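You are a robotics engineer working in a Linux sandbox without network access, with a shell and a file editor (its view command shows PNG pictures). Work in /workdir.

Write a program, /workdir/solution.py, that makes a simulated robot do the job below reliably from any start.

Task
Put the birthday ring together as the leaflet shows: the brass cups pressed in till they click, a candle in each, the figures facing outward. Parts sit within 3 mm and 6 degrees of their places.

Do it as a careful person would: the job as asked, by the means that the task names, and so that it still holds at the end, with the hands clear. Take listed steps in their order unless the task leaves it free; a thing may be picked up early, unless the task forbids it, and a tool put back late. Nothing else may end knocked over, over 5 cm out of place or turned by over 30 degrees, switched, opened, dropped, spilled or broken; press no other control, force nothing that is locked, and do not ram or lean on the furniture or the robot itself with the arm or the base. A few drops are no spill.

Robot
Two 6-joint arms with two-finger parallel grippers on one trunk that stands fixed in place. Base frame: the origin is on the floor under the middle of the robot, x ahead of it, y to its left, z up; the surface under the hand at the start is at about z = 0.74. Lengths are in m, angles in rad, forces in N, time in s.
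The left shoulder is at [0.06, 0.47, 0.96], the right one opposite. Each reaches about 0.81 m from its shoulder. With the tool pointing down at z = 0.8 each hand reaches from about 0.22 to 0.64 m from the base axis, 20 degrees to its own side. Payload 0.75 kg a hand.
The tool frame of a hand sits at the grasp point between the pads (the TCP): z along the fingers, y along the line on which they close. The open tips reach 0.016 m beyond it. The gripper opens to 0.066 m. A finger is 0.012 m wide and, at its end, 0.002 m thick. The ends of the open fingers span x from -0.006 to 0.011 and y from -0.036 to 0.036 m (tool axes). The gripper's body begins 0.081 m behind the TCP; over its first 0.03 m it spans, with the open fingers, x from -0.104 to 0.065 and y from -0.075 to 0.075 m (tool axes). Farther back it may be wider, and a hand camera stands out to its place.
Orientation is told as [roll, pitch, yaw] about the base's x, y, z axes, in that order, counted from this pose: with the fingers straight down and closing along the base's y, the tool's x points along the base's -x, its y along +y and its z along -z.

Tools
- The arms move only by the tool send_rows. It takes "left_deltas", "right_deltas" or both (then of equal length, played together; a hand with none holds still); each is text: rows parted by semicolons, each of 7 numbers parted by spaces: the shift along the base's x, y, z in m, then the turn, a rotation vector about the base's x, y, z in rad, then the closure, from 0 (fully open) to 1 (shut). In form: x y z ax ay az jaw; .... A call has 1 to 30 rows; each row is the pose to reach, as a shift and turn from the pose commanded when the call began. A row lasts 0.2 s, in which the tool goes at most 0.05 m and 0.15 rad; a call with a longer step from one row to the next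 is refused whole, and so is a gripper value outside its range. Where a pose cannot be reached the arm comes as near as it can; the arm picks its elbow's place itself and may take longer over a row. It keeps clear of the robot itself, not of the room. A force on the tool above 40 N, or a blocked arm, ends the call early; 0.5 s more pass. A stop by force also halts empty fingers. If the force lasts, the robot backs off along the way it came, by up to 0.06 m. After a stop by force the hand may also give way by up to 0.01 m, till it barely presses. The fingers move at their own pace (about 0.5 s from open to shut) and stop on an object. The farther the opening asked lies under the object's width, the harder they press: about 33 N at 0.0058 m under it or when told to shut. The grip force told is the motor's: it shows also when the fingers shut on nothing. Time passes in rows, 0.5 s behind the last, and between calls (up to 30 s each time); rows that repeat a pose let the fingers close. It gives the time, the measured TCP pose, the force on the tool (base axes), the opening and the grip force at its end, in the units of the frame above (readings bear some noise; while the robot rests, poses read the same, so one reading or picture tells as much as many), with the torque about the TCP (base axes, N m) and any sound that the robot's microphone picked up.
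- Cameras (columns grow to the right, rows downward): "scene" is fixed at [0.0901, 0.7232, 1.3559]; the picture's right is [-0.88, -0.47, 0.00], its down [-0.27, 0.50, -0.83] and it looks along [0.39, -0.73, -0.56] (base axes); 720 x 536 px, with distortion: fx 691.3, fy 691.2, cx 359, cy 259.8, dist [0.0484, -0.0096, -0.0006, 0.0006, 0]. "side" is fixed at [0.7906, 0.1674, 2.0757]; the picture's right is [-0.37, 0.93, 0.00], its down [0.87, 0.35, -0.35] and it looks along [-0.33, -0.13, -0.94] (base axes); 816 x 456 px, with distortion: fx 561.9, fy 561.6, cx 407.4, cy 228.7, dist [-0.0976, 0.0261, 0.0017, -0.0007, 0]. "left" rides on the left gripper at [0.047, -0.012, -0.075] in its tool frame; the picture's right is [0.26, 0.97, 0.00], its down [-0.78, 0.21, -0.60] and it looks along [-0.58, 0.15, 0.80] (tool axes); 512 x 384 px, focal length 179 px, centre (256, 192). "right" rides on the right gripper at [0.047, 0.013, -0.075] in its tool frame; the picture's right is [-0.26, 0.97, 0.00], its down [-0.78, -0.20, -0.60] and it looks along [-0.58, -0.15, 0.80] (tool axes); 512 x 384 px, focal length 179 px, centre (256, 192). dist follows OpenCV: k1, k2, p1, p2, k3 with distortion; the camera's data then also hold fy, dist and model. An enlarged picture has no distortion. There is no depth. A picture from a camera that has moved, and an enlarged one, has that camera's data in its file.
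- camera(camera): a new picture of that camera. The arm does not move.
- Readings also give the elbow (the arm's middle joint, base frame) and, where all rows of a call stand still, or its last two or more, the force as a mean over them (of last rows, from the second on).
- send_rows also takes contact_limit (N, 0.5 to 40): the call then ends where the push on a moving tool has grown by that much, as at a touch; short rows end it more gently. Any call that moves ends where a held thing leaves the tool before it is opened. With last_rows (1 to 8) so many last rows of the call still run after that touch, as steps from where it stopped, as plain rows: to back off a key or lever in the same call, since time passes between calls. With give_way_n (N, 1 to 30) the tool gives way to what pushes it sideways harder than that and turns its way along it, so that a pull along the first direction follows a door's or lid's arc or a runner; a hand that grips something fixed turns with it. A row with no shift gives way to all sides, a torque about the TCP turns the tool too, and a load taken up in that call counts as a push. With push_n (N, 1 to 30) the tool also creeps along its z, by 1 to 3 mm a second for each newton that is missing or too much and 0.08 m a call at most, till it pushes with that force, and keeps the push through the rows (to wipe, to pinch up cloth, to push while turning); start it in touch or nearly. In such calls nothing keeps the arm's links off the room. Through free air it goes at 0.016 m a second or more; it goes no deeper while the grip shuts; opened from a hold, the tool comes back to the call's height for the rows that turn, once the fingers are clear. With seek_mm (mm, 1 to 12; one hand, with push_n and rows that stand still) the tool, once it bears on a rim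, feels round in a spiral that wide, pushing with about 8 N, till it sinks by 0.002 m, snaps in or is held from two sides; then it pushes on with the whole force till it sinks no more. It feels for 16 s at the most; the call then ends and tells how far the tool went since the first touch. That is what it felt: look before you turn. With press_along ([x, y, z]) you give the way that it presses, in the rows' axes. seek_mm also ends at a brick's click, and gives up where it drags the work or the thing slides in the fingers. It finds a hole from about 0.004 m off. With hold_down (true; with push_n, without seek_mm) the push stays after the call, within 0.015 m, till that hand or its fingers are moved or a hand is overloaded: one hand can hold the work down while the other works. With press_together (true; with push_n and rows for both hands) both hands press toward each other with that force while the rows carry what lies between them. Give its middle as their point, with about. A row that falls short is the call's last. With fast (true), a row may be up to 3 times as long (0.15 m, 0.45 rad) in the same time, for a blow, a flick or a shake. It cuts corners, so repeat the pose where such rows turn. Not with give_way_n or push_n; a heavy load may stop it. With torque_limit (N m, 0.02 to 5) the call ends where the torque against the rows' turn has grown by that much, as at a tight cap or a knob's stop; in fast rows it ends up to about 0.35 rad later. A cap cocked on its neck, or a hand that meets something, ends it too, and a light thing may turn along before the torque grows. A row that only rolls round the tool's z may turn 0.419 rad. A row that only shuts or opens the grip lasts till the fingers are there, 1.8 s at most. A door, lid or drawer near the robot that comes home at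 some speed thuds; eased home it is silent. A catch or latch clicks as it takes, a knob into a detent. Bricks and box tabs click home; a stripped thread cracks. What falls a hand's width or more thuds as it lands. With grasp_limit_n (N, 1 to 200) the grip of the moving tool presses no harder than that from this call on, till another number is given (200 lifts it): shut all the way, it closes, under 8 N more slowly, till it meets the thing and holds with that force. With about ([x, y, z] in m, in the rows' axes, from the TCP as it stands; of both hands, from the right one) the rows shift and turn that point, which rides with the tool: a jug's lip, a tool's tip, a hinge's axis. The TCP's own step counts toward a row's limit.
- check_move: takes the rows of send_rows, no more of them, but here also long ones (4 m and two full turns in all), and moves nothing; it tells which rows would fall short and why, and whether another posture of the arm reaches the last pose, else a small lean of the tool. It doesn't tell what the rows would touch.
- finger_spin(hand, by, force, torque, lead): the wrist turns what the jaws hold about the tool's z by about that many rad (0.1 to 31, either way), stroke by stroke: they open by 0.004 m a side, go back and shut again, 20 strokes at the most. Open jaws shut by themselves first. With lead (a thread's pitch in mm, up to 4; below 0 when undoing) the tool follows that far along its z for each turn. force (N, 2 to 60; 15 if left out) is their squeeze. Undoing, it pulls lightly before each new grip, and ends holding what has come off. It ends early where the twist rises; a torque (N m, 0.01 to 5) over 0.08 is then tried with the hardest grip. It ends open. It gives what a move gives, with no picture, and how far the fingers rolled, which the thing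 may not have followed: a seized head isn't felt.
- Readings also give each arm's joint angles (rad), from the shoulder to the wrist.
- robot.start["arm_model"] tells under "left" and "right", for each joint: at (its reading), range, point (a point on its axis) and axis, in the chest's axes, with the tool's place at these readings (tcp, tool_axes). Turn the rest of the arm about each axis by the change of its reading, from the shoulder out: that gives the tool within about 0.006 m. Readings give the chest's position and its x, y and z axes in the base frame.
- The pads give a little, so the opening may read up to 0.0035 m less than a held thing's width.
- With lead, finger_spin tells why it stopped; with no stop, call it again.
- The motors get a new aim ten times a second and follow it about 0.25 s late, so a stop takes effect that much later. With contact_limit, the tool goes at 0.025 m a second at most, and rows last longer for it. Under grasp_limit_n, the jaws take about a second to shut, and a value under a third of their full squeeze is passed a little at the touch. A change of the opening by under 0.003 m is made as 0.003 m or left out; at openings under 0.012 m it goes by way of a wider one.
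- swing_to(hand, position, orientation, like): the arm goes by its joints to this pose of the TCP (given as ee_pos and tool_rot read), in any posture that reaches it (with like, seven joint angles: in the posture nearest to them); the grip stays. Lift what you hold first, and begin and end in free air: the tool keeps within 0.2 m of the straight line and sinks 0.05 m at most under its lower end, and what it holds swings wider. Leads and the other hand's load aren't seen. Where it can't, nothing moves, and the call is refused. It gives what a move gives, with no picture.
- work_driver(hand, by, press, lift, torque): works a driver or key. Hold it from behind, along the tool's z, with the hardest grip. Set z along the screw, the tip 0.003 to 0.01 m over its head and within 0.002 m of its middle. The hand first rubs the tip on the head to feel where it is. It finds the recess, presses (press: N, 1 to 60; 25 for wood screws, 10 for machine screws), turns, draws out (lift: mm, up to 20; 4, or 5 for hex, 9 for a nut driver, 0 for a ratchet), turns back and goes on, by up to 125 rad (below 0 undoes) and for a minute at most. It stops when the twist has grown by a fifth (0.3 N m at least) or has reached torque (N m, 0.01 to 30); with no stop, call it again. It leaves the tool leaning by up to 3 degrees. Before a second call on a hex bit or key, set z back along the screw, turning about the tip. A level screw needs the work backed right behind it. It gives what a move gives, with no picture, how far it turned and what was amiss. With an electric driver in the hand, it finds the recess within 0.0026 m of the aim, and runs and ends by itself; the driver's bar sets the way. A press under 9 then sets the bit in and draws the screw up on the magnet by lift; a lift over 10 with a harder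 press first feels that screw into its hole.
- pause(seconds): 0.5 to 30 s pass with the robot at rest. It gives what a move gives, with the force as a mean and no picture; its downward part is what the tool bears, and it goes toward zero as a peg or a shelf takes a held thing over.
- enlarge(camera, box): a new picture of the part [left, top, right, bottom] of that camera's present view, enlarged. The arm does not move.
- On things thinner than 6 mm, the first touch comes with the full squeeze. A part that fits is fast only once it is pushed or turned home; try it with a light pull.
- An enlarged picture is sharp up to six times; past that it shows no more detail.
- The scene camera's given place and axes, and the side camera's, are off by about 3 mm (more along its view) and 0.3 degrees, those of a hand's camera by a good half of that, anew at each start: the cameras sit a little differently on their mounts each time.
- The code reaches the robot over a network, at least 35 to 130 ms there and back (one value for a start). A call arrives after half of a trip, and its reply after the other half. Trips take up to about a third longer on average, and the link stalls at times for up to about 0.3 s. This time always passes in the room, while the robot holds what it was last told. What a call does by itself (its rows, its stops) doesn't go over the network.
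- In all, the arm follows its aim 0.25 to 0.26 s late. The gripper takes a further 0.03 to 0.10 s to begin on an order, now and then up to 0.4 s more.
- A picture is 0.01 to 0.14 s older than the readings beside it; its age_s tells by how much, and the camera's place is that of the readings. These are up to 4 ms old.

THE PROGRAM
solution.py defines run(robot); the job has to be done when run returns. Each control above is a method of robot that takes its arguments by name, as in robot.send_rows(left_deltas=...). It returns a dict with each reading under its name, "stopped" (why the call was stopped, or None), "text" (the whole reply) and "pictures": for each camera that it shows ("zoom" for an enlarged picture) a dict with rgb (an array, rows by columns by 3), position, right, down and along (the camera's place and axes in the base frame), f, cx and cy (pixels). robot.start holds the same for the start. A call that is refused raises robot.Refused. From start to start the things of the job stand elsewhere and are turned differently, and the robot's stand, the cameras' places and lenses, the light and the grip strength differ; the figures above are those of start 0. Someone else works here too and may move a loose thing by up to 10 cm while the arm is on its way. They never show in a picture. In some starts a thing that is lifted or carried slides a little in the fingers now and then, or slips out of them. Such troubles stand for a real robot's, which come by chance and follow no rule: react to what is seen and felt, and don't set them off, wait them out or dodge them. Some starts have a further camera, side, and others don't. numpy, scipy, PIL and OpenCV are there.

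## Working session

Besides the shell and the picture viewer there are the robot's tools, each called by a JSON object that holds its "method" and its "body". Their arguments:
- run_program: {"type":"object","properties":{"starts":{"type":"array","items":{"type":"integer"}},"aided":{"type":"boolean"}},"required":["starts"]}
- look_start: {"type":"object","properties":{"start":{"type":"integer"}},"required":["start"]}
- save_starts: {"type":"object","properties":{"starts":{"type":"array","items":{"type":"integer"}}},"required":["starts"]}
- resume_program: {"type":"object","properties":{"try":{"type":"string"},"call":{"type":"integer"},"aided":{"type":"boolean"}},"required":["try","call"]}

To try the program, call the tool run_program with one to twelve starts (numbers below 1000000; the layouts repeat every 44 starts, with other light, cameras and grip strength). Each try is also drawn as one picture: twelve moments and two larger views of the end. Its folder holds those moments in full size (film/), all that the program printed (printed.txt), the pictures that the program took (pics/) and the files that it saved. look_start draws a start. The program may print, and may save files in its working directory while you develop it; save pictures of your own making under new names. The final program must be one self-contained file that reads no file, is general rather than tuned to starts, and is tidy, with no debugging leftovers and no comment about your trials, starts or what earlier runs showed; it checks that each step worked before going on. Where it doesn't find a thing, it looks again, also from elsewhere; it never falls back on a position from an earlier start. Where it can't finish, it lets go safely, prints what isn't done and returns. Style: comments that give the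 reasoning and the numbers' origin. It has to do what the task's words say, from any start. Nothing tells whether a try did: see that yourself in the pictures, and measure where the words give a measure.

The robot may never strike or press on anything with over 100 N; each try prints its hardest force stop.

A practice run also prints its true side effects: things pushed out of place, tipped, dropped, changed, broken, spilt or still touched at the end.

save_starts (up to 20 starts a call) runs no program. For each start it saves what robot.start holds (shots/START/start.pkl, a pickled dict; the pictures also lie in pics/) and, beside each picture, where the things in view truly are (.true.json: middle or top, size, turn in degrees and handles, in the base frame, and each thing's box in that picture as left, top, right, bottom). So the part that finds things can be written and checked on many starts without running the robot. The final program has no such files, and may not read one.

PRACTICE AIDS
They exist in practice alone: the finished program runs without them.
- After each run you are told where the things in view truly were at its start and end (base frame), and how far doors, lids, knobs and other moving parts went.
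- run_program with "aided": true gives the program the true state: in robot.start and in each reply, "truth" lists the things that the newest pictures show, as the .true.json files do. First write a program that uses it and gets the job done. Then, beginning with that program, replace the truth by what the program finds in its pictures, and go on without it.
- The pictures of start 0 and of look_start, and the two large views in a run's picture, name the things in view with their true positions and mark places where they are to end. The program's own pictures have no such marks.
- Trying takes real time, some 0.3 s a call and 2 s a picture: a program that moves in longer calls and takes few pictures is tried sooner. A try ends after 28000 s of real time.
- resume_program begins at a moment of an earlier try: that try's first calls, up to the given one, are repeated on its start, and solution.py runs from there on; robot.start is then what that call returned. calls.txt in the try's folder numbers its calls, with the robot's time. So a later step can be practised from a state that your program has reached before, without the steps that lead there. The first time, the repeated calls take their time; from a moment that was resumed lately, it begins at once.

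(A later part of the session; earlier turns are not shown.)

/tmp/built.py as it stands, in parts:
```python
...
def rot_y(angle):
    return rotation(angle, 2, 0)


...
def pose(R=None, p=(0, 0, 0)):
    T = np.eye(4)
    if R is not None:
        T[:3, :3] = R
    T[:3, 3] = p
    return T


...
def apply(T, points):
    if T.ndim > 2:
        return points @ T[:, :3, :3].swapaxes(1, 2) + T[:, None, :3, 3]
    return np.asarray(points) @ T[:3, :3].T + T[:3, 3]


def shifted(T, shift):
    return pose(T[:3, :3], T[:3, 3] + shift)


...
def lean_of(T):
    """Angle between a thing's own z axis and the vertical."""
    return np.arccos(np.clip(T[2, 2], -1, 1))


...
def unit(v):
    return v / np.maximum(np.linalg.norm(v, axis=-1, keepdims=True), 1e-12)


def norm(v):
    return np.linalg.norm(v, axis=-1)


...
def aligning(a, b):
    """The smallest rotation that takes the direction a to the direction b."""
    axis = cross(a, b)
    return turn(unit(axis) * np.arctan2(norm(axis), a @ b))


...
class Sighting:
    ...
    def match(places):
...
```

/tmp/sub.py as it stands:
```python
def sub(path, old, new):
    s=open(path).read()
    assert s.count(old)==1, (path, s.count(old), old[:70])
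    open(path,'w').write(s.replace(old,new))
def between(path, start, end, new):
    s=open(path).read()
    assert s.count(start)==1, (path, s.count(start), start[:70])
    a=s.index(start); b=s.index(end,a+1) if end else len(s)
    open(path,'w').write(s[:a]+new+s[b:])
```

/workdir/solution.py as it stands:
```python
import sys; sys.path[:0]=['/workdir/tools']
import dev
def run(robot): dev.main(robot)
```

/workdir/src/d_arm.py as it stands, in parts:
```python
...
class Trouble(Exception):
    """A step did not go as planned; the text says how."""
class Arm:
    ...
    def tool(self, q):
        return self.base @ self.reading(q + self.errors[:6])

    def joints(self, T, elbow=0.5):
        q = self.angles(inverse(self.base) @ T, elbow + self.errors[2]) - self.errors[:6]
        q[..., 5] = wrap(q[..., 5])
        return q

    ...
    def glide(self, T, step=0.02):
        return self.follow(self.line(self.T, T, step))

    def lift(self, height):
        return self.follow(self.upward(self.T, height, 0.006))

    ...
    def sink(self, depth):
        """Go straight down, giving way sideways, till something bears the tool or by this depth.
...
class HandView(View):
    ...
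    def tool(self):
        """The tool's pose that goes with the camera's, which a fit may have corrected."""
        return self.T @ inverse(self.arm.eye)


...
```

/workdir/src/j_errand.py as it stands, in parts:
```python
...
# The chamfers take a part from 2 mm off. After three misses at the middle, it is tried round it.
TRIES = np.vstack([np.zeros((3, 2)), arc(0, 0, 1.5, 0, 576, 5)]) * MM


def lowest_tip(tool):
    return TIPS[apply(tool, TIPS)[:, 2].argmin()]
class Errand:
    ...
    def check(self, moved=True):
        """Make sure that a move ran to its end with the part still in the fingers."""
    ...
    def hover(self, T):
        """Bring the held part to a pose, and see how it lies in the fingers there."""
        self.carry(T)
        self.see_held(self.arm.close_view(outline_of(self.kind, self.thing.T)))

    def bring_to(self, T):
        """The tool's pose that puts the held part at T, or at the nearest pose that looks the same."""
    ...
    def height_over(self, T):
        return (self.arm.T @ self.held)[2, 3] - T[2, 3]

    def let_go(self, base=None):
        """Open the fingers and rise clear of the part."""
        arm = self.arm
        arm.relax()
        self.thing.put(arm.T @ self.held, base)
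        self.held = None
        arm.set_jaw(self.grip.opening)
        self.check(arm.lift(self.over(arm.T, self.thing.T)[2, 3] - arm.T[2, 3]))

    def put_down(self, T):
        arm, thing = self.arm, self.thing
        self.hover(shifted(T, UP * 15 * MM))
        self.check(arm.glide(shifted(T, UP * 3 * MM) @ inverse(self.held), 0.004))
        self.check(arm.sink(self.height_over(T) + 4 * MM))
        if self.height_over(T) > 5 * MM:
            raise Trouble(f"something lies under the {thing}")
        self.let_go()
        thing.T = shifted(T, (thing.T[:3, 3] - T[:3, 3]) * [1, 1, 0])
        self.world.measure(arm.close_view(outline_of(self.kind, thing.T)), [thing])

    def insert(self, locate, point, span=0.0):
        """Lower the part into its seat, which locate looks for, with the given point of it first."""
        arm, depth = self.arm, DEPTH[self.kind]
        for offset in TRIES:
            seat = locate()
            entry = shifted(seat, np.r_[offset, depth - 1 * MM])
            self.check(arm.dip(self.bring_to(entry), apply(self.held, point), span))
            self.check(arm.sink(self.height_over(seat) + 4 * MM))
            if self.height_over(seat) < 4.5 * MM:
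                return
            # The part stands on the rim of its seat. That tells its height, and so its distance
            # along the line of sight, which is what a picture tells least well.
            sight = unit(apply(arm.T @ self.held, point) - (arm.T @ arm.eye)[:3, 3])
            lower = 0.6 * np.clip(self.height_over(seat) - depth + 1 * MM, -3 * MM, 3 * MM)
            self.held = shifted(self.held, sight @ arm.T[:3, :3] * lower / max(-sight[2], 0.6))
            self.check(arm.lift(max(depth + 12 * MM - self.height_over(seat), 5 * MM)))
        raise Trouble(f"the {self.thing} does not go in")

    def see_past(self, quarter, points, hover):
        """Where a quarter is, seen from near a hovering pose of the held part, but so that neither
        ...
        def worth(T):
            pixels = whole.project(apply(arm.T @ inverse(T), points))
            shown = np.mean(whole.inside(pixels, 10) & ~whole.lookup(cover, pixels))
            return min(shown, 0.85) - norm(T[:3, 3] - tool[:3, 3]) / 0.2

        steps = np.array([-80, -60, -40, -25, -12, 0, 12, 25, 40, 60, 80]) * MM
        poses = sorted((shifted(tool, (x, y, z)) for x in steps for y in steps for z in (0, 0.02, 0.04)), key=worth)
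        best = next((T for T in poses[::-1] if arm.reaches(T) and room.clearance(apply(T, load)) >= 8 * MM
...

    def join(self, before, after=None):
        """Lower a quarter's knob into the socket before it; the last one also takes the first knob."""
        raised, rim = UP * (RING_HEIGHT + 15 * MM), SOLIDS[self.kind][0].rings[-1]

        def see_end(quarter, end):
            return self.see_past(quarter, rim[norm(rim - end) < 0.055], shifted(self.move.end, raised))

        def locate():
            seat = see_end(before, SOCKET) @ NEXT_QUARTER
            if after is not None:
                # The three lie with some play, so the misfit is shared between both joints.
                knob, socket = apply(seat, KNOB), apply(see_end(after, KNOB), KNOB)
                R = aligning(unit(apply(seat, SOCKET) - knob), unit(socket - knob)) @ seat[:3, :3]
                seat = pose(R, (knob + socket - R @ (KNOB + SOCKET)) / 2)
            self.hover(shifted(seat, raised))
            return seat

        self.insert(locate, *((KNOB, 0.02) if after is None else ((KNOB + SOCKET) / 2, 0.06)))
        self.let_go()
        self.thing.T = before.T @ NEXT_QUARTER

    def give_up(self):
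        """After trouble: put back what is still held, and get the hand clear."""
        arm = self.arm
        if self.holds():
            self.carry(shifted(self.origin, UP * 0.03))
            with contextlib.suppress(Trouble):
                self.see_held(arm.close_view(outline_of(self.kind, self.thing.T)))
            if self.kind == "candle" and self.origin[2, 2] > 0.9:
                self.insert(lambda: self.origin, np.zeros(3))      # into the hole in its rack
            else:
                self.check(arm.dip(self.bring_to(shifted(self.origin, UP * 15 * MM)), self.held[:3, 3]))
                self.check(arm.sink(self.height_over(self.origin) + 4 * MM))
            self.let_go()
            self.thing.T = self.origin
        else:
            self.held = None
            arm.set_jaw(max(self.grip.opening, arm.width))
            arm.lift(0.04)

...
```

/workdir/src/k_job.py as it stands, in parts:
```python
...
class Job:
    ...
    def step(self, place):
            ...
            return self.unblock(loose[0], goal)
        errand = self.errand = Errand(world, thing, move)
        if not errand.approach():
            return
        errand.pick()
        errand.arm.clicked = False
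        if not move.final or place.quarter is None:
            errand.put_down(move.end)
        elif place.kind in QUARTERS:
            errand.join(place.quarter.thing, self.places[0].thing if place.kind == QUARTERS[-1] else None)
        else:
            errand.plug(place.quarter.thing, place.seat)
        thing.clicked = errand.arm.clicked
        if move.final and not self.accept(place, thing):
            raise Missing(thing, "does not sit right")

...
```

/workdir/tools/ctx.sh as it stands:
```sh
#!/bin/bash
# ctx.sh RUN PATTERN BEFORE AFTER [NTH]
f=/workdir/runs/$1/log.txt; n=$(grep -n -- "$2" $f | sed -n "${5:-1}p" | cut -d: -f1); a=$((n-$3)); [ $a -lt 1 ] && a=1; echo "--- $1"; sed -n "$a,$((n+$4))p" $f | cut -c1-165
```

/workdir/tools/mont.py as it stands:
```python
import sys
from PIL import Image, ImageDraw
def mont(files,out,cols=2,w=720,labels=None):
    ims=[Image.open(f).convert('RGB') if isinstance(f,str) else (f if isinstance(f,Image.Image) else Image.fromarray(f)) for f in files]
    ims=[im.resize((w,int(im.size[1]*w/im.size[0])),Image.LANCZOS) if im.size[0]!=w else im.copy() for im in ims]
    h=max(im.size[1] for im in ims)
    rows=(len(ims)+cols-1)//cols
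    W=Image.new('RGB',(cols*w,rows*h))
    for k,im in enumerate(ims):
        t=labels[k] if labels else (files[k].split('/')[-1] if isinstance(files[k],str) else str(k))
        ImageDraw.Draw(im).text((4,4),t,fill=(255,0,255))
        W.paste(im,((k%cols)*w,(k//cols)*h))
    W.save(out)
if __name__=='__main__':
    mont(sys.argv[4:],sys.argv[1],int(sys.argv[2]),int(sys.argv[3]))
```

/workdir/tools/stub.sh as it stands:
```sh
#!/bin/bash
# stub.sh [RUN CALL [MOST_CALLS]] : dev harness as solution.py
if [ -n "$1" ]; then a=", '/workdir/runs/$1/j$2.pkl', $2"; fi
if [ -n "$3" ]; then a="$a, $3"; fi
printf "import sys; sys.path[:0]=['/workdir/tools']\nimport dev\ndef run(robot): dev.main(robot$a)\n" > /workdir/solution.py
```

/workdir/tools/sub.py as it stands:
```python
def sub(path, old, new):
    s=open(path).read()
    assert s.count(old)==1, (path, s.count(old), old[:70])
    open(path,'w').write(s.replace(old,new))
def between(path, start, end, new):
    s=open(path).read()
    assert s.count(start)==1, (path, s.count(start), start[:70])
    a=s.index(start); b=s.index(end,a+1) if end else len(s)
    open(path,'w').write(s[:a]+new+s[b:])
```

```bash
cd /workdir && tools/ctx.sh 036_start12 'does not go in' 46 20 | grep -v 'refit' | cut -c1-120; tools/ctx.sh 036_start14 'passed its limit' 6 6
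```

```text
--- 036_start12
   fit o25 red 1.00/313 [-0.2  1.  -0.   0.2 -0.1  1.3]
   fit o26 red 0.98/307 [ 0.6  0.2  0.7  5.4 -5.5 -2.2]
  picked w 44.8 held off [ 0.2 -0.6 -0.7  5.1 -5.7  2.2]
   fit o27 yellow 0.94/144 [-0.5  0.4  0.  -0.1  0.   2.4]
   fit o28 blue 0.90/148 [ 0.4 -0.3 -0.  -0.1 -0.2 -2.7]
   fit o29 red 0.46/297 [ -0.2  -0.4  -0.5 -24.4   2.6  17. ]
   dip 3 calls [ 1.3 -0.6  0.5 -1.2 -2.5  0.4] F [-1.2, 3.9, 7.2]
   sink 2 calls, to seat 17.4 went [ 0.3 -0.6 -5.1 -2.1  1.3  1.5] F [-3.0, 6.3, 15.0]
   fit o32 yellow 0.99/176 [-0.8 -0.7  0.  -0.   0.  19.7]
   fit o33 blue 0.81/132 [ 1.2  0.   0.   0.  -0.1  6.9]
   fit o34 red 0.76/304 [  0.3  -1.2   0.  -96.4   2.7  12.6]
   dip 2 calls [ 0.4 -0.3  0.7 -4.1 -1.5  4.6] F [0.5, -1.2, 7.8]
   sink 2 calls, to seat 17.7 went [ 0.4  0.3 -4.3  3.8  1.   2.9] F [-1.6, 3.9, 16.4]
   fit o35 yellow 0.99/172 [-1.5 -1.1  0.   0.  -0.   1.3]
   fit o36 blue 0.67/119 [ 1.1  0.9 -0.   0.  -0.  -9.6]
   fit o38 red 0.81/286 [  0.6  -1.9  -1.3 -97.1   6.5   1.4]
   dip 2 calls [ 0.8 -1.2  2.  -5.2 -4.7  3.7] F [1.5, 0.0, 10.8]
   sink 2 calls, to seat 19.0 went [ 0.2 -0.7 -3.8  3.6 -0.2  7. ] F [-8.2, 20.1, 13.7]
   fit o39 yellow 0.98/244 [-0.9 -1.  -0.  -0.1  0.1  8.6]
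   fit o40 blue 0.76/128 [ 1.1 -0.5 -0.   0.1 -0.1 -2.2]
   fit o41 red 0.84/282 [  0.4  -1.7  -1.  -96.6   4.6   1.7]
   dip 5 calls [ 0.6 -0.9  2.6 -1.6 -2.7 -1.7] F [-9.0, 18.1, 9.4]
   sink 1 calls, to seat 19.6 went [ 0.2 -0.6  0.3  0.  -0.1  0.1] F [-10.4, 22.1, 13.0]
   fit o42 yellow 0.98/203 [-1.2  0.   0.  -0.1  0.1  6. ]
   fit o43 blue 0.86/158 [ 2.1  0.3 -0.   0.   0.1 12.6]
   fit o44 red 0.98/269 [-0.5 -0.2  0.3 -8.2  0.9  2.4]
   dip 6 calls [ 1.1 -1.2  0.7 -1.1 -7.5  0.2] F [-6.3, 15.4, 5.9]
   sink 1 calls, to seat 17.6 went [ 1.  -2.2 -1.  -5.4 -6.7  3.8] F [-0.8, 0.4, 11.6]
   fit o45 yellow 0.99/216 [-1.7 -1.   0.  -0.2  0.1  3.7]
   fit o46 blue 0.85/157 [ 2.   0.9 -0.   0.   0.   2.7]
   fit o47 red 0.99/267 [ -0.   -0.5  -0.1 -28.2   3.    0.9]
   dip 2 calls [ 0.  -0.4  1.1 -1.9 -1.4  3.3] F [-5.8, 12.5, 5.2]
   sink 1 calls, to seat 18.1 went [ 0.4 -0.9 -1.6 -0.5 -5.8  4. ] F [-1.2, 0.8, 11.2]
   fit o48 yellow 1.00/213 [-2.  -1.   0.  -0.2  0.1  4.3]
   fit o49 blue 0.91/175 [ 2.4  0.6 -0.  -0.3  0.  -7.5]
   fit o50 red 0.97/259 [  0.1  -0.5  -0.2 -29.1   2.2   0.3]
   dip 2 calls [ 1.  -0.4  0.9 -3.4 -0.4  0.4] F [-0.1, 0.2, 9.9]
   sink 1 calls, to seat 17.9 went [ 0.1 -0.2 -0.1  0.  -0.   0. ] F [-10.1, 22.7, 15.2]
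   fit o51 yellow 1.00/234 [-2.3 -0.3  0.  -0.2  0.1 -0.2]
   fit o52 blue 0.89/175 [ 2.2  0.5 -0.  -0.2  0.1 -3.8]
   fit o53 red 0.97/249 [ -0.2   0.1   0.4 -15.    2.4  -1.5]
   dip 2 calls [ 1.1 -2.1  1.2 -8.4 -4.5 -0.6] F [0.1, -0.9, 6.0]
   sink 1 calls, to seat 18.2 went [ 0.3  0.1 -1.2  1.9 -1.   0.7] F [-10.5, 23.5, 12.1]
PRINT Looking again, since the red quarter does not go in.
GIVE UP holds True w 44.0
   fit o54 red 0.99/247 [ 0.1  0.5  0.2 31.7 -1.2 -0.6]
   dip 3 calls [-1.3  1.  -3.4  3.5  6.6  3.2] F [3.3, -0.7, 5.6]
   sink 2 calls, to seat 11.6 went [ -0.8   0.1 -10.2  -1.9  -1.   -9.1] F [-10.5, 6.0, 18.3]
  misfit the green quarter 1.0 mm 0.7 deg
  misfit the yellow quarter 2.7 mm 2.6 deg
STEP call 280 t 412 the red quarter ring [356.7  36.5] -180
  pick cup right lean 0 w 25.0 final False [363.5 -90.3] -> [ 410. -115.] elbow 1.46 1.39 
   fit o55 cup 0.99/170 [ 0.1 -1.6 -0.   0.  -0.  -8.1]
   fit o56 cup 0.99/154 [ 0.1  0.1 -0.2 17.9 10.7  0.3]
  picked w 22.8 held off [ -0.1  -0.1   0.6  -9.5 -18.5  -0.2]
   fit o57 cup 0.99/155 [ 0.1  0.  -0.5  1.5  6.4  0.1]
   sink 2 calls, to seat 3.0 went [ 1.   0.7 -4.9  2.  -5.  -1.4] F [-7.5, -7.9, 13.5]
   fit o58 cup 1.00/169 [-1.6 -0.8 -0.  -0.  -0.1  6.6]
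STEP call 299 t 442 the red quarter ring [356.7  36.5] -180
  pick red left lean 0 w 44.0 final True [424.1 249.2] -> [278.4  31.5] elbow 1.78 1.44 
   fit o59 red 0.99/322 [ -2.1   0.5  -0.    0.3  -0.2 -10.3]
   fit o60 red 0.97/301 [ 0.5 -0.8  0.3  1.  -6.2 -0.5]
  picked w 44.8 held off [ 0.8 -0.6 -1.2  6.1 -1.5  0.4]
   fit o61 yellow 0.97/152 [-2.9 -0.3  0.  -0.1 -0.1  6.8]
--- 036_start14
   fit o68 red 0.72/155 [ 0.3  0.1 -0.   0.1  0.1  4.8] cup 0.96/120 [ -0.6  -1.    0.7 -12.6   3.   -0.1]
  misfit a cup in the red quarter 1.9 mm 1.6 deg
STEP call 399 t 587 a cup in the red quarter ring [403.6 -67.6] 30
   fit o69 red 0.95/277 [  0.4  -1.4   0.   -0.    1.  -10.5]
   dip 2 calls [-0.3 -0.2 -2.1 -7.2  4.   0.2] F [-17.8, -18.1, 4.5]
    >> 406 send_rows heard: snap
    >> 406 send_rows stopped in row 8 (right hand): the force on the tool passed its limit at 40 N (the readings are from after the stop); the commanded pose is now 
   press 38.0 clicked True [-0.4 -0.1 -1.7  0.   1.4 -1. ]
STEP call 408 t 602 a candle in the blue quarter ring [404. -69.] 30
  pick candle right lean 32 w 12.0 final True [ 588.8 -118.1] -> [393.7  12.4] elbow 1.09 1.17 
   fit o70 candle 1.00/47 [-0.4  1.7  0.2 -1.6 12.6  1.9]
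   fit o71 candle 1.00/32 [ 0.   0.1  0.3 -2.1 -0.7 -0. ]
  picked w 10.5 held off [ 0.8 -0.1 -1.8 -1.8  0.7 -1.1]
```

```bash
cd /workdir && cat > tools/tries.py <<'E'
import sys,re,glob,collections
S=collections.defaultdict(list)
for run in sys.argv[1:]:
  for f in sorted(glob.glob(f'/workdir/runs/{run}_start*/log.txt')):
    kind=None;n=0;final=False
    for l in open(f):
        if l.startswith(('STEP','GIVE','LOOK','END')):
            if n and final: S[kind].append(n)
            n=0;final=False
        m=re.match(r'  pick (\w+) .*final (\w+)',l)
        if m: kind,final=m.group(1),m.group(2)=='True'
        if l.startswith('   dip'): n+=1
for k,v in S.items(): print(k,sorted(collections.Counter(v).items()))
E
python3 tools/tries.py 035 036; tools/ctx.sh 036_start17 'does not go in' 44 0 | grep -v 'refit' | cut -c1-120 | head -24;  tools/ctx.sh 036_start12 'STEP call 299' -5 14 | cut -c1-120
```

```text
cup [(1, 54), (2, 2)]
candle [(1, 53), (2, 2), (5, 1)]
flower [(1, 11), (2, 1)]
green [(1, 11)]
yellow [(1, 11)]
red [(1, 8), (2, 2), (7, 1), (8, 2)]
five [(1, 10), (2, 1)]
heart [(1, 9), (2, 1)]
--- 036_start17
  pick red left lean 0 w 44.0 final True [327.3 158.7] -> [329.2 -49.2] elbow 1.93 1.07 
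   fit o15 red 0.99/283 [-0.3  0.5  0.  -0.1  0.4  3.3]
   fit o16 red 0.93/242 [-0.  -0.   0.2  2.6  1.  11.2]
  picked w 44.9 held off [  1.1  -0.    0.7  -2.5   1.  -11.2]
   fit o17 yellow 0.92/129 [-1.  -0.2  0.  -0.   0.  -9.5]
   fit o18 blue 0.91/144 [ 1.8 -1.8 -0.  -0.3 -0.1  1.6]
   fit o19 red 0.85/241 [-0.1 -0.1 -0.4 -2.  -1.   1.1]
   dip 2 calls [ 0.4 -1.  -0.3 -1.7 -3.   3.8] F [-7.3, 15.5, 6.5]
   sink 1 calls, to seat 16.7 went [-0.3 -0.1 -0.6  0.1  0.1  3. ] F [-9.7, 20.0, 10.2]
   fit o20 yellow 0.90/145 [-1.6  0.1  0.  -0.  -0.  15.3]
   fit o21 blue 0.84/148 [ 2.3 -1.1 -0.  -0.3  0.   5.9]
   fit o22 red 0.87/240 [ 0.3 -0.3 -0.1 -6.6 -5.4 -2.4]
   dip 7 calls [ 1.  -0.5  0.7 -4.8 -2.6  3.7] F [-7.2, 18.1, 5.9]
   sink 1 calls, to seat 17.8 went [ 0.6 -1.9 -1.2 -5.6 -4.   4.1] F [4.1, -8.8, 13.2]
   fit o23 yellow 0.93/140 [-1.1 -0.1  0.   0.   0.  16.7]
   fit o24 blue 0.95/79 [ 1.2  0.  -0.  -0.1  0.1 -6.1]
   fit o25 red 0.83/242 [ -1.3   0.3  -1.8  18.1  15.9 -23.5]
   dip 2 calls [ 0.3 -0.3 -0.9  3.4  2.2 -1. ] F [-6.9, 16.5, 4.0]
   sink 1 calls, to seat 16.1 went [ 0.5 -1.4 -1.  -3.2 -2.3  3.1] F [4.5, -12.1, 13.2]
   fit o26 yellow 0.86/146 [-1.5 -0.5  0.   0.1  0.   4.5]
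   fit o27 blue 0.79/77 [ 1.5  0.4 -0.  -0.   0.1 -7.2]
   fit o28 red 0.87/247 [  0.5  -0.4   0.7 -24.3 -18.7  -6.9]
   dip 9 calls [-0.3 -0.1 -0.2  0.2  5.4 -0.5] F [-9.6, 19.6, 6.1]tools/ctx.sh: line 3: n--5: arithmetic syntax error in expression (error token is "5")
```

```bash
cd /workdir && python3 - <<'E'
import sys; sys.path.insert(0,'tools')
from sub import *
between('src/j_errand.py','''    def join(self, before, after=None):''','''    def give_up(self):''','''    def see_end(self, quarter, end):
        """Where a quarter is, seen by its knob or its socket."""
        rim = SOLIDS[self.kind][0].rings[-1]
        return self.see_past(quarter, rim[norm(rim - end) < 0.055], shifted(self.move.end, OVER_RING))

    def join(self, before):
        """Lower a quarter's knob into the socket before it."""
        def locate():
            seat = self.see_end(before, SOCKET) @ NEXT_QUARTER
            self.hover(shifted(seat, OVER_RING))
            return seat

        self.insert(locate, KNOB, 0.04)
        self.let_go()
        self.thing.T = before.T @ NEXT_QUARTER

    def close_ring(self, before, after):
        """Lower the last quarter into both joints. The play of the others leaves its gap up to 4 mm
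        off. So it goes in tilted, knob first, which draws the quarter before it along till its own
        socket, 9 mm higher, is over the knob after it."""
        arm = self.arm
        for offset in TRIES:
            seat = self.see_end(before, SOCKET) @ NEXT_QUARTER
            first, second = apply(seat, KNOB), apply(self.see_end(after, KNOB), KNOB)
            level = aligning(unit(apply(seat, SOCKET) - first), unit(second - first)) @ seat[:3, :3]
            tilted = level @ rot_y(4.5 * DEG)
            self.hover(pose(tilted, first - tilted @ KNOB + OVER_RING))
            for end, place in ((KNOB, first), (SOCKET, second)):
                entry = pose(tilted, place - tilted @ end + np.r_[offset, RING_HEIGHT - 3 * MM])
                self.check(arm.dip(self.bring_to(entry), apply(self.held, end), 0.06))
            seat = pose(level, second - level @ SOCKET)
            self.check(arm.glide(self.bring_to(shifted(seat, UP * 8 * MM))))
            if self.sinks_into(seat):
                self.let_go()
                self.thing.T = seat
                return
            self.check(arm.lift(OVER_RING[2] - self.height_over(seat)))
        raise Trouble(f"the {self.thing} does not go in")

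''')
sub('src/j_errand.py','''            self.check(arm.sink(self.height_over(seat) + 4 * MM))
            if self.height_over(seat) < 4.5 * MM:
                return
''','''            if self.sinks_into(seat):
                return
''')
sub('src/j_errand.py','''    def let_go(self''','''    def sinks_into(self, seat):
        """Go down till something bears the part, and tell whether it has then come to its seat."""
        self.check(self.arm.sink(self.height_over(seat) + 4 * MM))
        return self.height_over(seat) < 4.5 * MM

    def let_go(self''')
sub('src/j_errand.py','''        self.check(arm.sink(self.height_over(T) + 4 * MM))
        if self.height_over(T) > 5 * MM:
''','''        if not self.sinks_into(T):
''')
sub('src/j_errand.py','''                self.check(arm.sink(self.height_over(self.origin) + 4 * MM))
''','''                self.sinks_into(self.origin)
''')
sub('src/j_errand.py','''5)]) * MM

''','''5)]) * MM
OVER_RING = UP * (RING_HEIGHT + 15 * MM)

''')
sub('src/k_job.py','''        elif place.kind in QUARTERS:
            errand.join(place.quarter.thing, self.places[0].thing if place.kind == QUARTERS[-1] else None)
''','''        elif place.kind == QUARTERS[-1]:
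            errand.close_ring(place.quarter.thing, self.places[0].thing)
        elif place.kind in QUARTERS:
            errand.join(place.quarter.thing)
''')
E
grep STEP runs/036_start17/log.txt | grep red\ quarter | head -3;  grep STEP runs/036_start12/log.txt | grep 'the red' | head -3; grep -n 'STEP.*the red' runs/035_start*/log.txt | head
```

```text
STEP call 127 t 209 the red quarter ring [367.8  22.2] -120
STEP call 249 t 353 the red quarter ring [370.2  18.9] -120
STEP call 473 t 680 a cup in the red quarter ring [368.9  11.8] -117
STEP call 166 t 278 the red quarter ring [354.1  40. ] -179
STEP call 169 t 282 the red quarter ring [354.1  40. ] -179
STEP call 280 t 412 the red quarter ring [356.7  36.5] -180
runs/035_start7/log.txt:63:STEP call 167 t 292 the red quarter ring [403.3 -86.5] 180
runs/035_start7/log.txt:148:STEP call 338 t 520 a cup in the red quarter ring [401.5 -88.2] -179
runs/035_start7/log.txt:159:STEP call 360 t 549 a cup in the red quarter ring [401.  -88.5] -179
runs/035_start7/log.txt:210:STEP call 462 t 690 a candle in the red quarter ring [403.3 -87.6] 179
runs/035_start7/log.txt:247:STEP call 535 t 802 a heart in the red quarter ring [402.1 -89.9] 180
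runs/035_start8/log.txt:66:STEP call 175 t 285 the red quarter ring [309.2  42.1] 60
runs/035_start8/log.txt:157:STEP call 342 t 520 a cup in the red quarter ring [308.7  45.4] 62
runs/035_start8/log.txt:169:STEP call 366 t 560 a cup in the red quarter ring [304.2  44.1] 62
runs/035_start8/log.txt:222:STEP call 468 t 702 a candle in the red quarter ring [309.3  50.6] 61
runs/035_start8/log.txt:264:STEP call 551 t 812 a heart in the red quarter ring [307.3  47.6] 61
```

```bash
cd /workdir && tools/stub.sh 036_start17 127 70
```

```text
(no output)
```

{"method": "resume_program", "body": {"try": "036_start17", "call": 127, "aided": true}}

```text
start 17: the program ran to its end; ended at 315 s after 70 calls; force stops 0; side effects: wj cup is still touched; picture: runs/037_start17/film.png
truly, at the start (base frame, m): ring quarter middle [0.444, -0.009, 0.749], turned -93.0 degrees; ring quarter middle [0.575, 0.181, 0.749], turned -84.0 degrees; ring quarter middle [0.295, 0.037, 0.749], turned 165.0 degrees; ring quarter middle [0.32, 0.17, 0.749], turned -154.0 degrees; birthday candle middle [0.533, -0.216, 0.785], turned 177.0 degrees; birthday candle middle [0.53, -0.254, 0.785], turned 177.0 degrees; birthday candle middle [0.528, -0.293, 0.785], turned 177.0 degrees; birthday candle middle [0.526, -0.332, 0.785], turned 177.0 degrees; birthday candle middle [0.524, -0.371, 0.785], turned 177.0 degrees; heart figure middle [0.345, -0.371, 0.764], turned -89.0 degrees; flower figure middle [0.284, -0.095, 0.768], turned -105.0 degrees; five figure middle [0.26, -0.302, 0.771], turned -127.0 degrees; brass candle cup middle [0.284, -0.153, 0.752], turned -51.0 degrees; brass candle cup middle [0.309, -0.3, 0.752], turned 129.0 degrees; brass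 candle cup middle [0.341, -0.128, 0.752], turned 45.0 degrees; brass candle cup middle [0.304, -0.209, 0.752], turned 75.0 degrees
truly, at the end (base frame, m): ring quarter middle [0.43, -0.017, 0.749], turned -121.0 degrees; ring quarter middle [0.404, 0.085, 0.749], turned -31.0 degrees; ring quarter middle [0.303, 0.059, 0.749], turned 60.0 degrees; ring quarter middle [0.329, -0.043, 0.749], turned 149.0 degrees; birthday candle middle [0.533, -0.216, 0.785], turned 177.0 degrees; birthday candle middle [0.53, -0.254, 0.785], turned 177.0 degrees; birthday candle middle [0.528, -0.293, 0.785], turned 177.0 degrees; birthday candle middle [0.526, -0.332, 0.785], turned 177.0 degrees; birthday candle middle [0.524, -0.371, 0.785], turned 177.0 degrees; heart figure middle [0.345, -0.371, 0.764], turned -89.0 degrees; flower figure middle [0.284, -0.095, 0.768], turned -105.0 degrees; five figure middle [0.26, -0.302, 0.771], turned -127.0 degrees; brass candle cup middle [0.284, -0.153, 0.752], turned -51.0 degrees; brass candle cup middle [0.309, -0.3, 0.752], turned 129.0 degrees; brass candle cup middle [0.416, -0.045, 0.762], turned 137.0 degrees; brass candle cup middle [0.304, -0.209, 0.752], turned 75.0 degrees
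```

```bash
cd /workdir && tools/stub.sh 036_start12 169 60
```

```text
(no output)
```

{"method": "resume_program", "body": {"try": "036_start12", "call": 169, "aided": true}}

```text
start 12: the program ran to its end; ended at 358 s after 60 calls; force stops 0; side effects: none; picture: runs/038_start12/film.png
truly, at the start (base frame, m): ring quarter middle [0.528, 0.057, 0.749], turned 179.0 degrees; ring quarter middle [0.544, 0.19, 0.749], turned -82.0 degrees; ring quarter middle [0.318, 0.266, 0.749], turned -90.0 degrees; ring quarter middle [0.416, 0.246, 0.749], turned -94.0 degrees; birthday candle middle [0.576, -0.063, 0.785], turned 174.0 degrees; birthday candle middle [0.572, -0.102, 0.785], turned 174.0 degrees; birthday candle middle [0.568, -0.14, 0.785], turned 174.0 degrees; birthday candle middle [0.564, -0.179, 0.785], turned 174.0 degrees; birthday candle middle [0.56, -0.218, 0.785], turned 174.0 degrees; heart figure middle [0.32, -0.265, 0.764], turned 137.0 degrees; flower figure middle [0.351, -0.152, 0.768], turned 48.0 degrees; five figure middle [0.413, 0.043, 0.771], turned 60.0 degrees; brass candle cup middle [0.274, -0.19, 0.752], turned 54.0 degrees; brass candle cup middle [0.274, -0.081, 0.752], turned -29.0 degrees; brass candle cup middle [0.363, -0.094, 0.752], turned 108.0 degrees; brass candle cup middle [0.496, -0.061, 0.752], turned -55.0 degrees
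truly, at the end (base frame, m): ring quarter middle [0.356, -0.039, 0.749], turned -180.0 degrees; ring quarter middle [0.429, 0.036, 0.749], turned -90.0 degrees; ring quarter middle [0.355, 0.109, 0.749], turned 0.0 degrees; ring quarter middle [0.282, 0.035, 0.749], turned 90.0 degrees; birthday candle middle [0.576, -0.063, 0.785], turned 174.0 degrees; birthday candle middle [0.572, -0.102, 0.785], turned 174.0 degrees; birthday candle middle [0.568, -0.14, 0.785], turned 174.0 degrees; birthday candle middle [0.564, -0.179, 0.785], turned 174.0 degrees; birthday candle middle [0.56, -0.218, 0.785], turned 174.0 degrees; heart figure middle [0.32, -0.265, 0.764], turned 137.0 degrees; flower figure middle [0.351, -0.152, 0.768], turned 48.0 degrees; five figure middle [0.471, 0.151, 0.771], turned 135.0 degrees; brass candle cup middle [0.274, -0.19, 0.752], turned 54.0 degrees; brass candle cup middle [0.274, -0.081, 0.752], turned -29.0 degrees; brass candle cup middle [0.363, -0.094, 0.752], turned 108.0 degrees; brass candle cup middle [0.496, -0.061, 0.752], turned -55.0 degrees
```

```bash
cd /workdir && head -24 runs/037_start17/log.txt | cut -c1-130; head -24 runs/038_start12/log.txt | cut -c1-130
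```

```text
STEP call 127 t 0 the red quarter ring [367.8  22.2] -120
  pick red left lean 0 w 44.0 final True [327.3 158.7] -> [329.2 -49.2] elbow 1.93 1.07 
   fit o1 red 0.96/284 [-0.5  0.5  0.  -0.1  0.4  4.1]
   fit o2 red 0.93/243 [ 0.  -0.6 -0.2  2.2  0.7 -0.7]
  picked w 44.9 held off [ 0.6 -0.6  0.2 -2.2  0.8  0.7]
   fit o3 yellow 0.88/131 [-0.9 -0.2  0.  -0.1  0.  -9.1]
   fit o4 blue 0.93/150 [ 1.7 -2.1 -0.  -0.3 -0.2  2.4]
   fit o5 red 0.86/242 [-0.  -0.1 -0.3 -0.4 -0.2 -0.7]
   dip 9 calls [-0.   0.4 -3.4  6.1  3.7 -1.4] F [-7.3, 16.6, 2.3]
   dip 4 calls [-0.6  1.9 -4.3  3.8  6.7  0.8] F [-9.2, 19.0, 3.5]
   sink 2 calls, to seat 7.0 went [ 0.6 -0.9 -7.5 -4.1  0.6  4.4] F [-3.6, 7.5, 11.7]
   fit o6 yellow 0.90/134 [-0.1  0.7 -0.   0.  -0.1 -9.7] red 0.97/183 [-0.8 -0.   0.  -0.1 -0.1 -0.2]
  misfit the red quarter 0.4 mm 1.1 deg
STEP call 160 t 249 a cup in the blue quarter ring [368.4  20.4] -120
  pick cup right lean -8 w 25.0 final True [ 343. -130.] -> [418.8 -44.3] elbow 1.76 1.21 
MOVED 164 brass candle cup [0.38, -0.176, 0.753] tilt 3 from belief 59 mm
   fit o7 cup 0.00/172 [ 0.  0.  0. -0.  0. -0.]
PRINT Looking again, since the cup is not where it was.
GIVE UP holds False w 38.9
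FIND AGAIN cup call 167
   find cup 3 [97 82 0.381,-0.178]
  misfit the green quarter 0.4 mm 0.2 deg
  misfit the yellow quarter 0.9 mm 0.2 deg
  misfit the red quarter 0.4 mm 1.0 deg
STEP call 169 t 0 the red quarter ring [354.1  40. ] -179
  pick red left lean 0 w 44.0 final True [424.2 248. ] -> [272.8  38.7] elbow 1.77 1.49 
   fit o1 red 1.00/315 [-0.   1.1 -0.   0.2 -0.1  2.2]
   fit o2 red 0.99/306 [ 0.6  0.1  0.7  4.5 -6.7 -0.6]
  picked w 44.8 held off [-0.1 -0.6 -0.9  6.4 -4.8  0.6]
   fit o3 yellow 0.97/148 [-0.6  0.5  0.  -0.   0.   0.1]
   fit o4 blue 0.89/148 [ 0.2 -0.6 -0.  -0.1 -0.3 -3.6]
   fit o5 red 0.49/302 [ -0.   -0.4  -0.1 -24.4   1.1  18.1]
     refit o6 red 0.73/295 [-0.1 -2.2  0.  12.4 -1.9 62.4]
     refit o7 red 0.90/306 [ 0.2 -4.  -1.   5.6  3.3 65.7]
   dip 4 calls [ 0.7 -0.6 -1.4 -3.2 -3.1 -2.1] F [1.2, -2.4, 4.6]
   dip 2 calls [ 0.9 -1.7  2.3 -5.5 -0.8  1.3] F [-5.7, 12.4, 8.7]
   sink 1 calls, to seat 13.0 went [ 0.3 -0.4 -0.5  2.  -1.1  0.1] F [-6.6, 9.9, 14.3]
   fit o8 yellow 0.98/178 [-1.5 -0.9  0.  -0.1  0.  25. ]
   fit o9 blue 0.76/139 [ 1.9  0.4 -0.   0.  -0.2 -0.5]
   fit o10 red 0.92/300 [  -0.3   -1.2    0.6 -107.     3.6   14. ]
   dip 3 calls [-0.5  0.4 -3.   0.  -2.   0.2] F [0.1, -2.2, 3.9]
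   dip 2 calls [ 0.7 -0.6  1.8 -6.  -0.5  2.4] F [-6.7, 14.4, 7.8]
   sink 1 calls, to seat 12.0 went [ 0.1 -0.2 -0.1  2.  -0.1 -0.9] F [-7.3, 13.0, 17.3]
   fit o11 yellow 0.99/183 [-0.9 -0.1 -0.  -0.  -0.   0.9]
   fit o12 blue 0.80/192 [ 1.   0.2  0.   0.   0.1 -5. ]
   fit o13 red 0.95/289 [ -0.1  -1.3   0.7 -99.4   4.    7.1]
   dip 3 calls [-0.8  2.1 -4.4  6.9  4.2  0. ] F [-3.1, 6.3, 4.1]
   dip 3 calls [-0.1  0.8 -2.   1.8  2.  -1.3] F [-2.4, 5.5, 5.1]
```

```bash
cd /workdir && sed -n 25,34p runs/038_start12/log.txt | cut -c1-130; rm -f /tmp/m.png; d=runs/038_start12; python3 tools/mont.py /tmp/m.png 2 700 $d/o008*.jpg $d/o009*.jpg $d/o010*.jpg $d/o012*.jpg
```

```text
   sink 2 calls, to seat 7.2 went [ 0.2 -0.6 -7.3 -0.1 -0.6 -1.8] F [-7.2, 14.6, 17.9]
   fit o14 yellow 0.97/106 [ -0.4   0.8   0.   -0.1   0.1 -23. ] red 0.96/246 [ 0.4 -0.6 -0.  -0.1  0.1  1. ]
  misfit the red quarter 0.3 mm 1.0 deg
STEP call 225 t 346 a cup in the blue quarter ring [354.6  40.3] -180
  pick cup right lean 0 w 25.0 final True [274.  -78.1] -> [323.4 -35.5] elbow 1.67 1.33 
```

View /tmp/m.png

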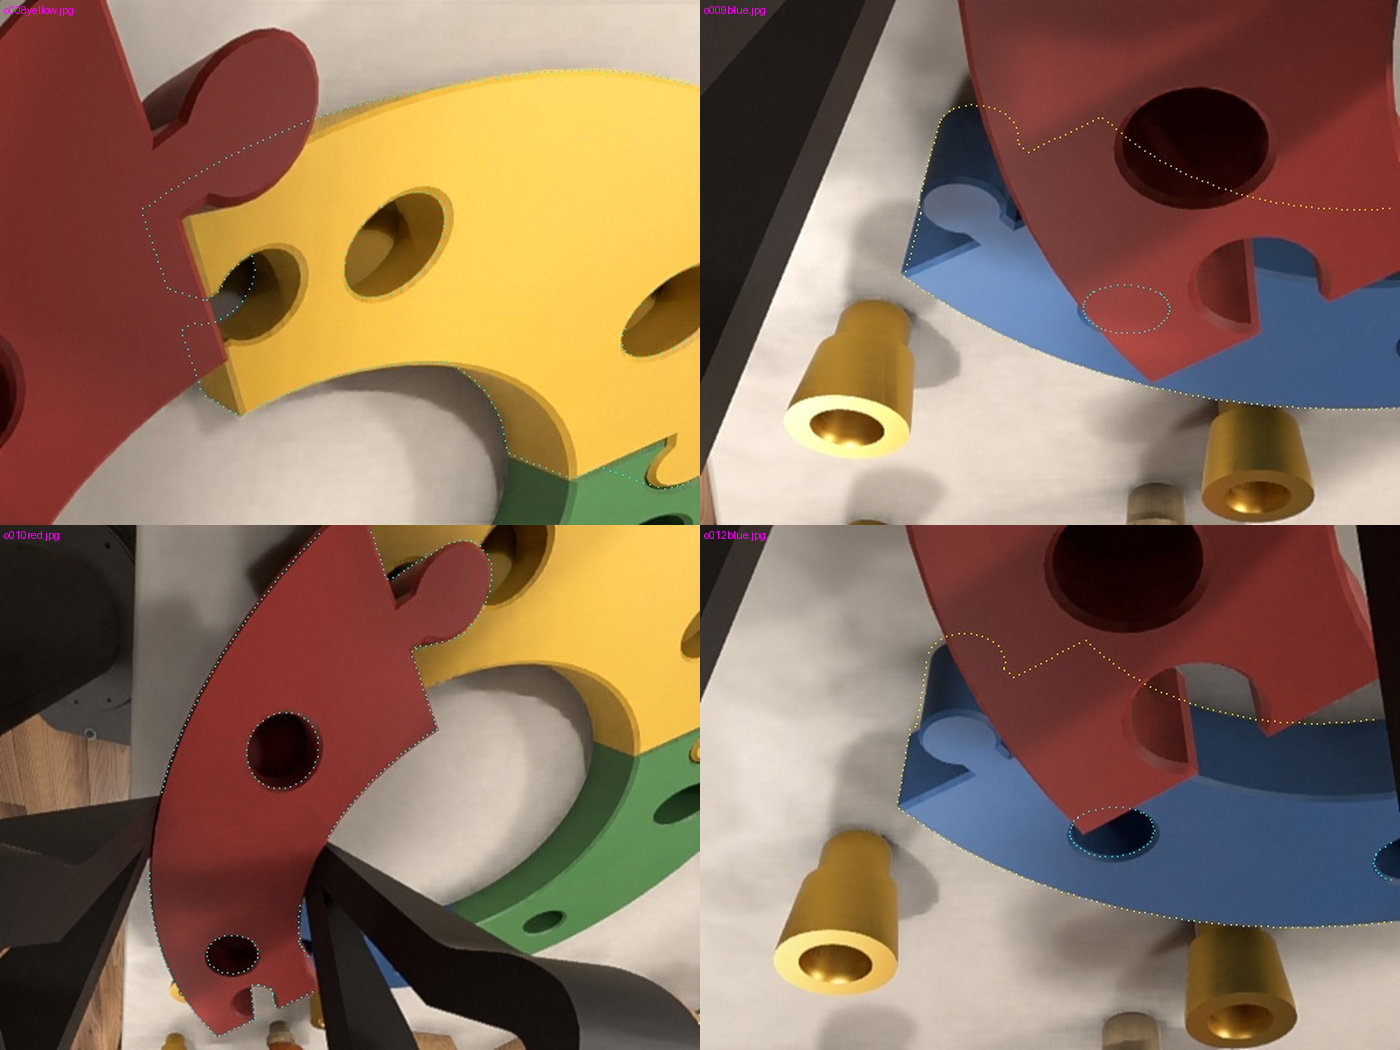

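```bash
cd /workdir && python3 - <<'E'
import sys; sys.path.insert(0,'tools')
from sub import *
sub('src/j_errand.py','''            return min(shown, 0.85) - norm(T[:3, 3] - tool[:3, 3]) / 0.2

        steps = np.array([-80, -60, -40, -25, -12, 0, 12, 25, 40, 60, 80]) * MM
''','''            # The flatter the line of sight, the more an error in height shows as one in place.
            sight = (T @ arm.eye)[:3, 3] - points.mean(0)
            slant = max(norm(sight[:2]) / sight[2] - max(0.5, np.tan(lean_of(T @ pose(DOWN))) + 0.3), 0)
            return min(shown, 0.85) - slant - norm(T[:3, 3] - tool[:3, 3]) / 0.2

        steps = np.array([-110, -80, -60, -40, -25, -12, 0, 12, 25, 40, 60, 80, 110]) * MM
''')
E
tools/stub.sh 036_start12 169 40; tools/ctx.sh 036_start16 'no hand can' 2 0;  grep -A3 'STEP.*a five' runs/036_start16/log.txt | cut -c1-150 | tail -22
```

```text
--- 036_start16
   fit o100 five 0.69/138 [ -2.2  -1.2  -0.   -0.   -0.1 -34.5]
   fit o101 five 0.56/139 [ -2.8  -1.3  -0.   -0.   -0.1 -45.2]
PRINT Looking again, since no hand can bring the five to its place.
STEP call 539 t 802 a five in the yellow quarter ring [413.5  -8.6] 0
   fit o100 five 0.69/138 [ -2.2  -1.2  -0.   -0.   -0.1 -34.5]
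   fit o101 five 0.56/139 [ -2.8  -1.3  -0.   -0.   -0.1 -45.2]
PRINT Looking again, since no hand can bring the five to its place.
--
STEP call 606 t 916 a five in the yellow quarter ring [412.7  -6.4] 0
   fit o102 five 0.75/149 [  1.1  -1.3  -0.    0.    0.1 -14. ]
   fit o103 five 0.67/145 [ 1.  -1.9 -0.   0.1 -0.1 -3.8]
   fit o104 five 0.72/145 [ 1.1 -1.7 -0.   0.1 -0.  -9.1]
--
STEP call 677 t 1043 a five in the yellow quarter ring [412.4  -7.1] 0
   fit o106 five 0.73/150 [  0.7  -1.8  -0.    0.1  -0.  -28.8]
   fit o107 five 0.64/145 [  0.6  -2.5  -0.    0.1   0.  -14.6]
   fit o108 five 0.75/146 [  0.6  -1.5  -0.    0.   -0.1 -17.9]
--
STEP call 748 t 1168 a five in the yellow quarter ring [412.9  -6.7] 1
   fit o110 five 0.68/148 [ 0.8 -2.5 -0.   0.  -0.   1.4]
   fit o111 five 0.60/145 [ 0.7 -3.3 -0.   0.1  0.1 26.9]
   fit o112 five 0.70/148 [ 1.2 -1.3 -0.   0.   0.  13. ]
```

{"method": "resume_program", "body": {"try": "036_start12", "call": 169, "aided": true}}

```text
start 12: the program ran to its end; ended at 342 s after 40 calls; force stops 0; side effects: wj cup is still touched; wj cup does not stay where it was left; picture: runs/039_start12/film.png
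truly, at the start (base frame, m): ring quarter middle [0.528, 0.057, 0.749], turned 179.0 degrees; ring quarter middle [0.544, 0.19, 0.749], turned -82.0 degrees; ring quarter middle [0.318, 0.266, 0.749], turned -90.0 degrees; ring quarter middle [0.416, 0.246, 0.749], turned -94.0 degrees; birthday candle middle [0.576, -0.063, 0.785], turned 174.0 degrees; birthday candle middle [0.572, -0.102, 0.785], turned 174.0 degrees; birthday candle middle [0.568, -0.14, 0.785], turned 174.0 degrees; birthday candle middle [0.564, -0.179, 0.785], turned 174.0 degrees; birthday candle middle [0.56, -0.218, 0.785], turned 174.0 degrees; heart figure middle [0.32, -0.265, 0.764], turned 137.0 degrees; flower figure middle [0.351, -0.152, 0.768], turned 48.0 degrees; five figure middle [0.413, 0.043, 0.771], turned 60.0 degrees; brass candle cup middle [0.274, -0.19, 0.752], turned 54.0 degrees; brass candle cup middle [0.274, -0.081, 0.752], turned -29.0 degrees; brass candle cup middle [0.363, -0.094, 0.752], turned 108.0 degrees; brass candle cup middle [0.496, -0.061, 0.752], turned -55.0 degrees
truly, at the end (base frame, m): ring quarter middle [0.356, -0.038, 0.749], turned -180.0 degrees; ring quarter middle [0.429, 0.036, 0.749], turned -89.0 degrees; ring quarter middle [0.354, 0.11, 0.749], turned 0.0 degrees; ring quarter middle [0.282, 0.036, 0.749], turned 91.0 degrees; birthday candle middle [0.576, -0.063, 0.785], turned 174.0 degrees; birthday candle middle [0.572, -0.102, 0.785], turned 174.0 degrees; birthday candle middle [0.568, -0.14, 0.785], turned 174.0 degrees; birthday candle middle [0.564, -0.179, 0.785], turned 174.0 degrees; birthday candle middle [0.56, -0.218, 0.785], turned 174.0 degrees; heart figure middle [0.32, -0.265, 0.764], turned 137.0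 degrees; flower figure middle [0.351, -0.152, 0.768], turned 48.0 degrees; five figure middle [0.471, 0.151, 0.771], turned 135.0 degrees; brass candle cup middle [0.274, -0.19, 0.752], turned 54.0 degrees; brass candle cup middle [0.326, -0.041, 0.783], turned -36.0 degrees; brass candle cup middle [0.363, -0.094, 0.752], turned 108.0 degrees; brass candle cup middle [0.496, -0.061, 0.752], turned -55.0 degrees
```

```bash
cd /workdir && head -18 runs/039_start12/log.txt | cut -c1-130
```

```text
STEP call 169 t 0 the red quarter ring [354.1  40. ] -179
  pick red left lean 0 w 44.0 final True [424.2 248. ] -> [272.8  38.7] elbow 1.77 1.49 
   fit o1 red 1.00/315 [ 0.2  1.1 -0.   0.1 -0.1  2. ]
   fit o2 red 0.99/304 [ 0.6  0.1  0.5  5.5 -6.7 -1.7]
  picked w 44.8 held off [-0.  -0.6 -0.5  6.4 -5.9  1.7]
   fit o3 yellow 0.91/214 [ 0.3  0.3  0.   0.1  0.  -7.2]
   fit o4 blue 0.68/97 [ 0.1  0.5 -0.  -0.   0.   0.2]
     refit o5 blue 0.77/96 [ -0.6  -1.5   0.   -0.    0.  -39.9]
   fit o6 red 0.98/301 [-0.2  0.1  0.4  0.8  5.4 -0.4]
   dip 6 calls [-0.8  1.4 -4.7  6.4  2.   0.9] F [-5.7, 10.1, 3.5]
   dip 2 calls [-0.8  1.5 -2.9  8.3  0.6 -0.5] F [-4.9, 10.0, 2.3]
   sink 2 calls, to seat 7.9 went [ 0.4 -0.  -9.   1.9  0.7 -2.6] F [-3.0, 7.9, 12.0]
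   fit o7 yellow 0.96/79 [ 0.2  2.1  0.1 -0.1 -0.   1.8] red 0.99/261 [-0.1 -0.7 -0.1 -0.5  0.1  9.2]
  misfit the red quarter 0.8 mm 0.9 deg
STEP call 198 t 320 a cup in the blue quarter ring [357.2  40.9] 178
  pick cup right lean 0 w 25.0 final True [274.  -78.1] -> [323.7 -33.9] elbow 1.67 1.32 
   fit o8 cup 0.99/167 [-1.1 -1.4 -0.  -0.   0.  -1.2]
   fit o9 cup 0.99/160 [  1.2   0.7   0.4   9.2 -18.5  -0.2]
```

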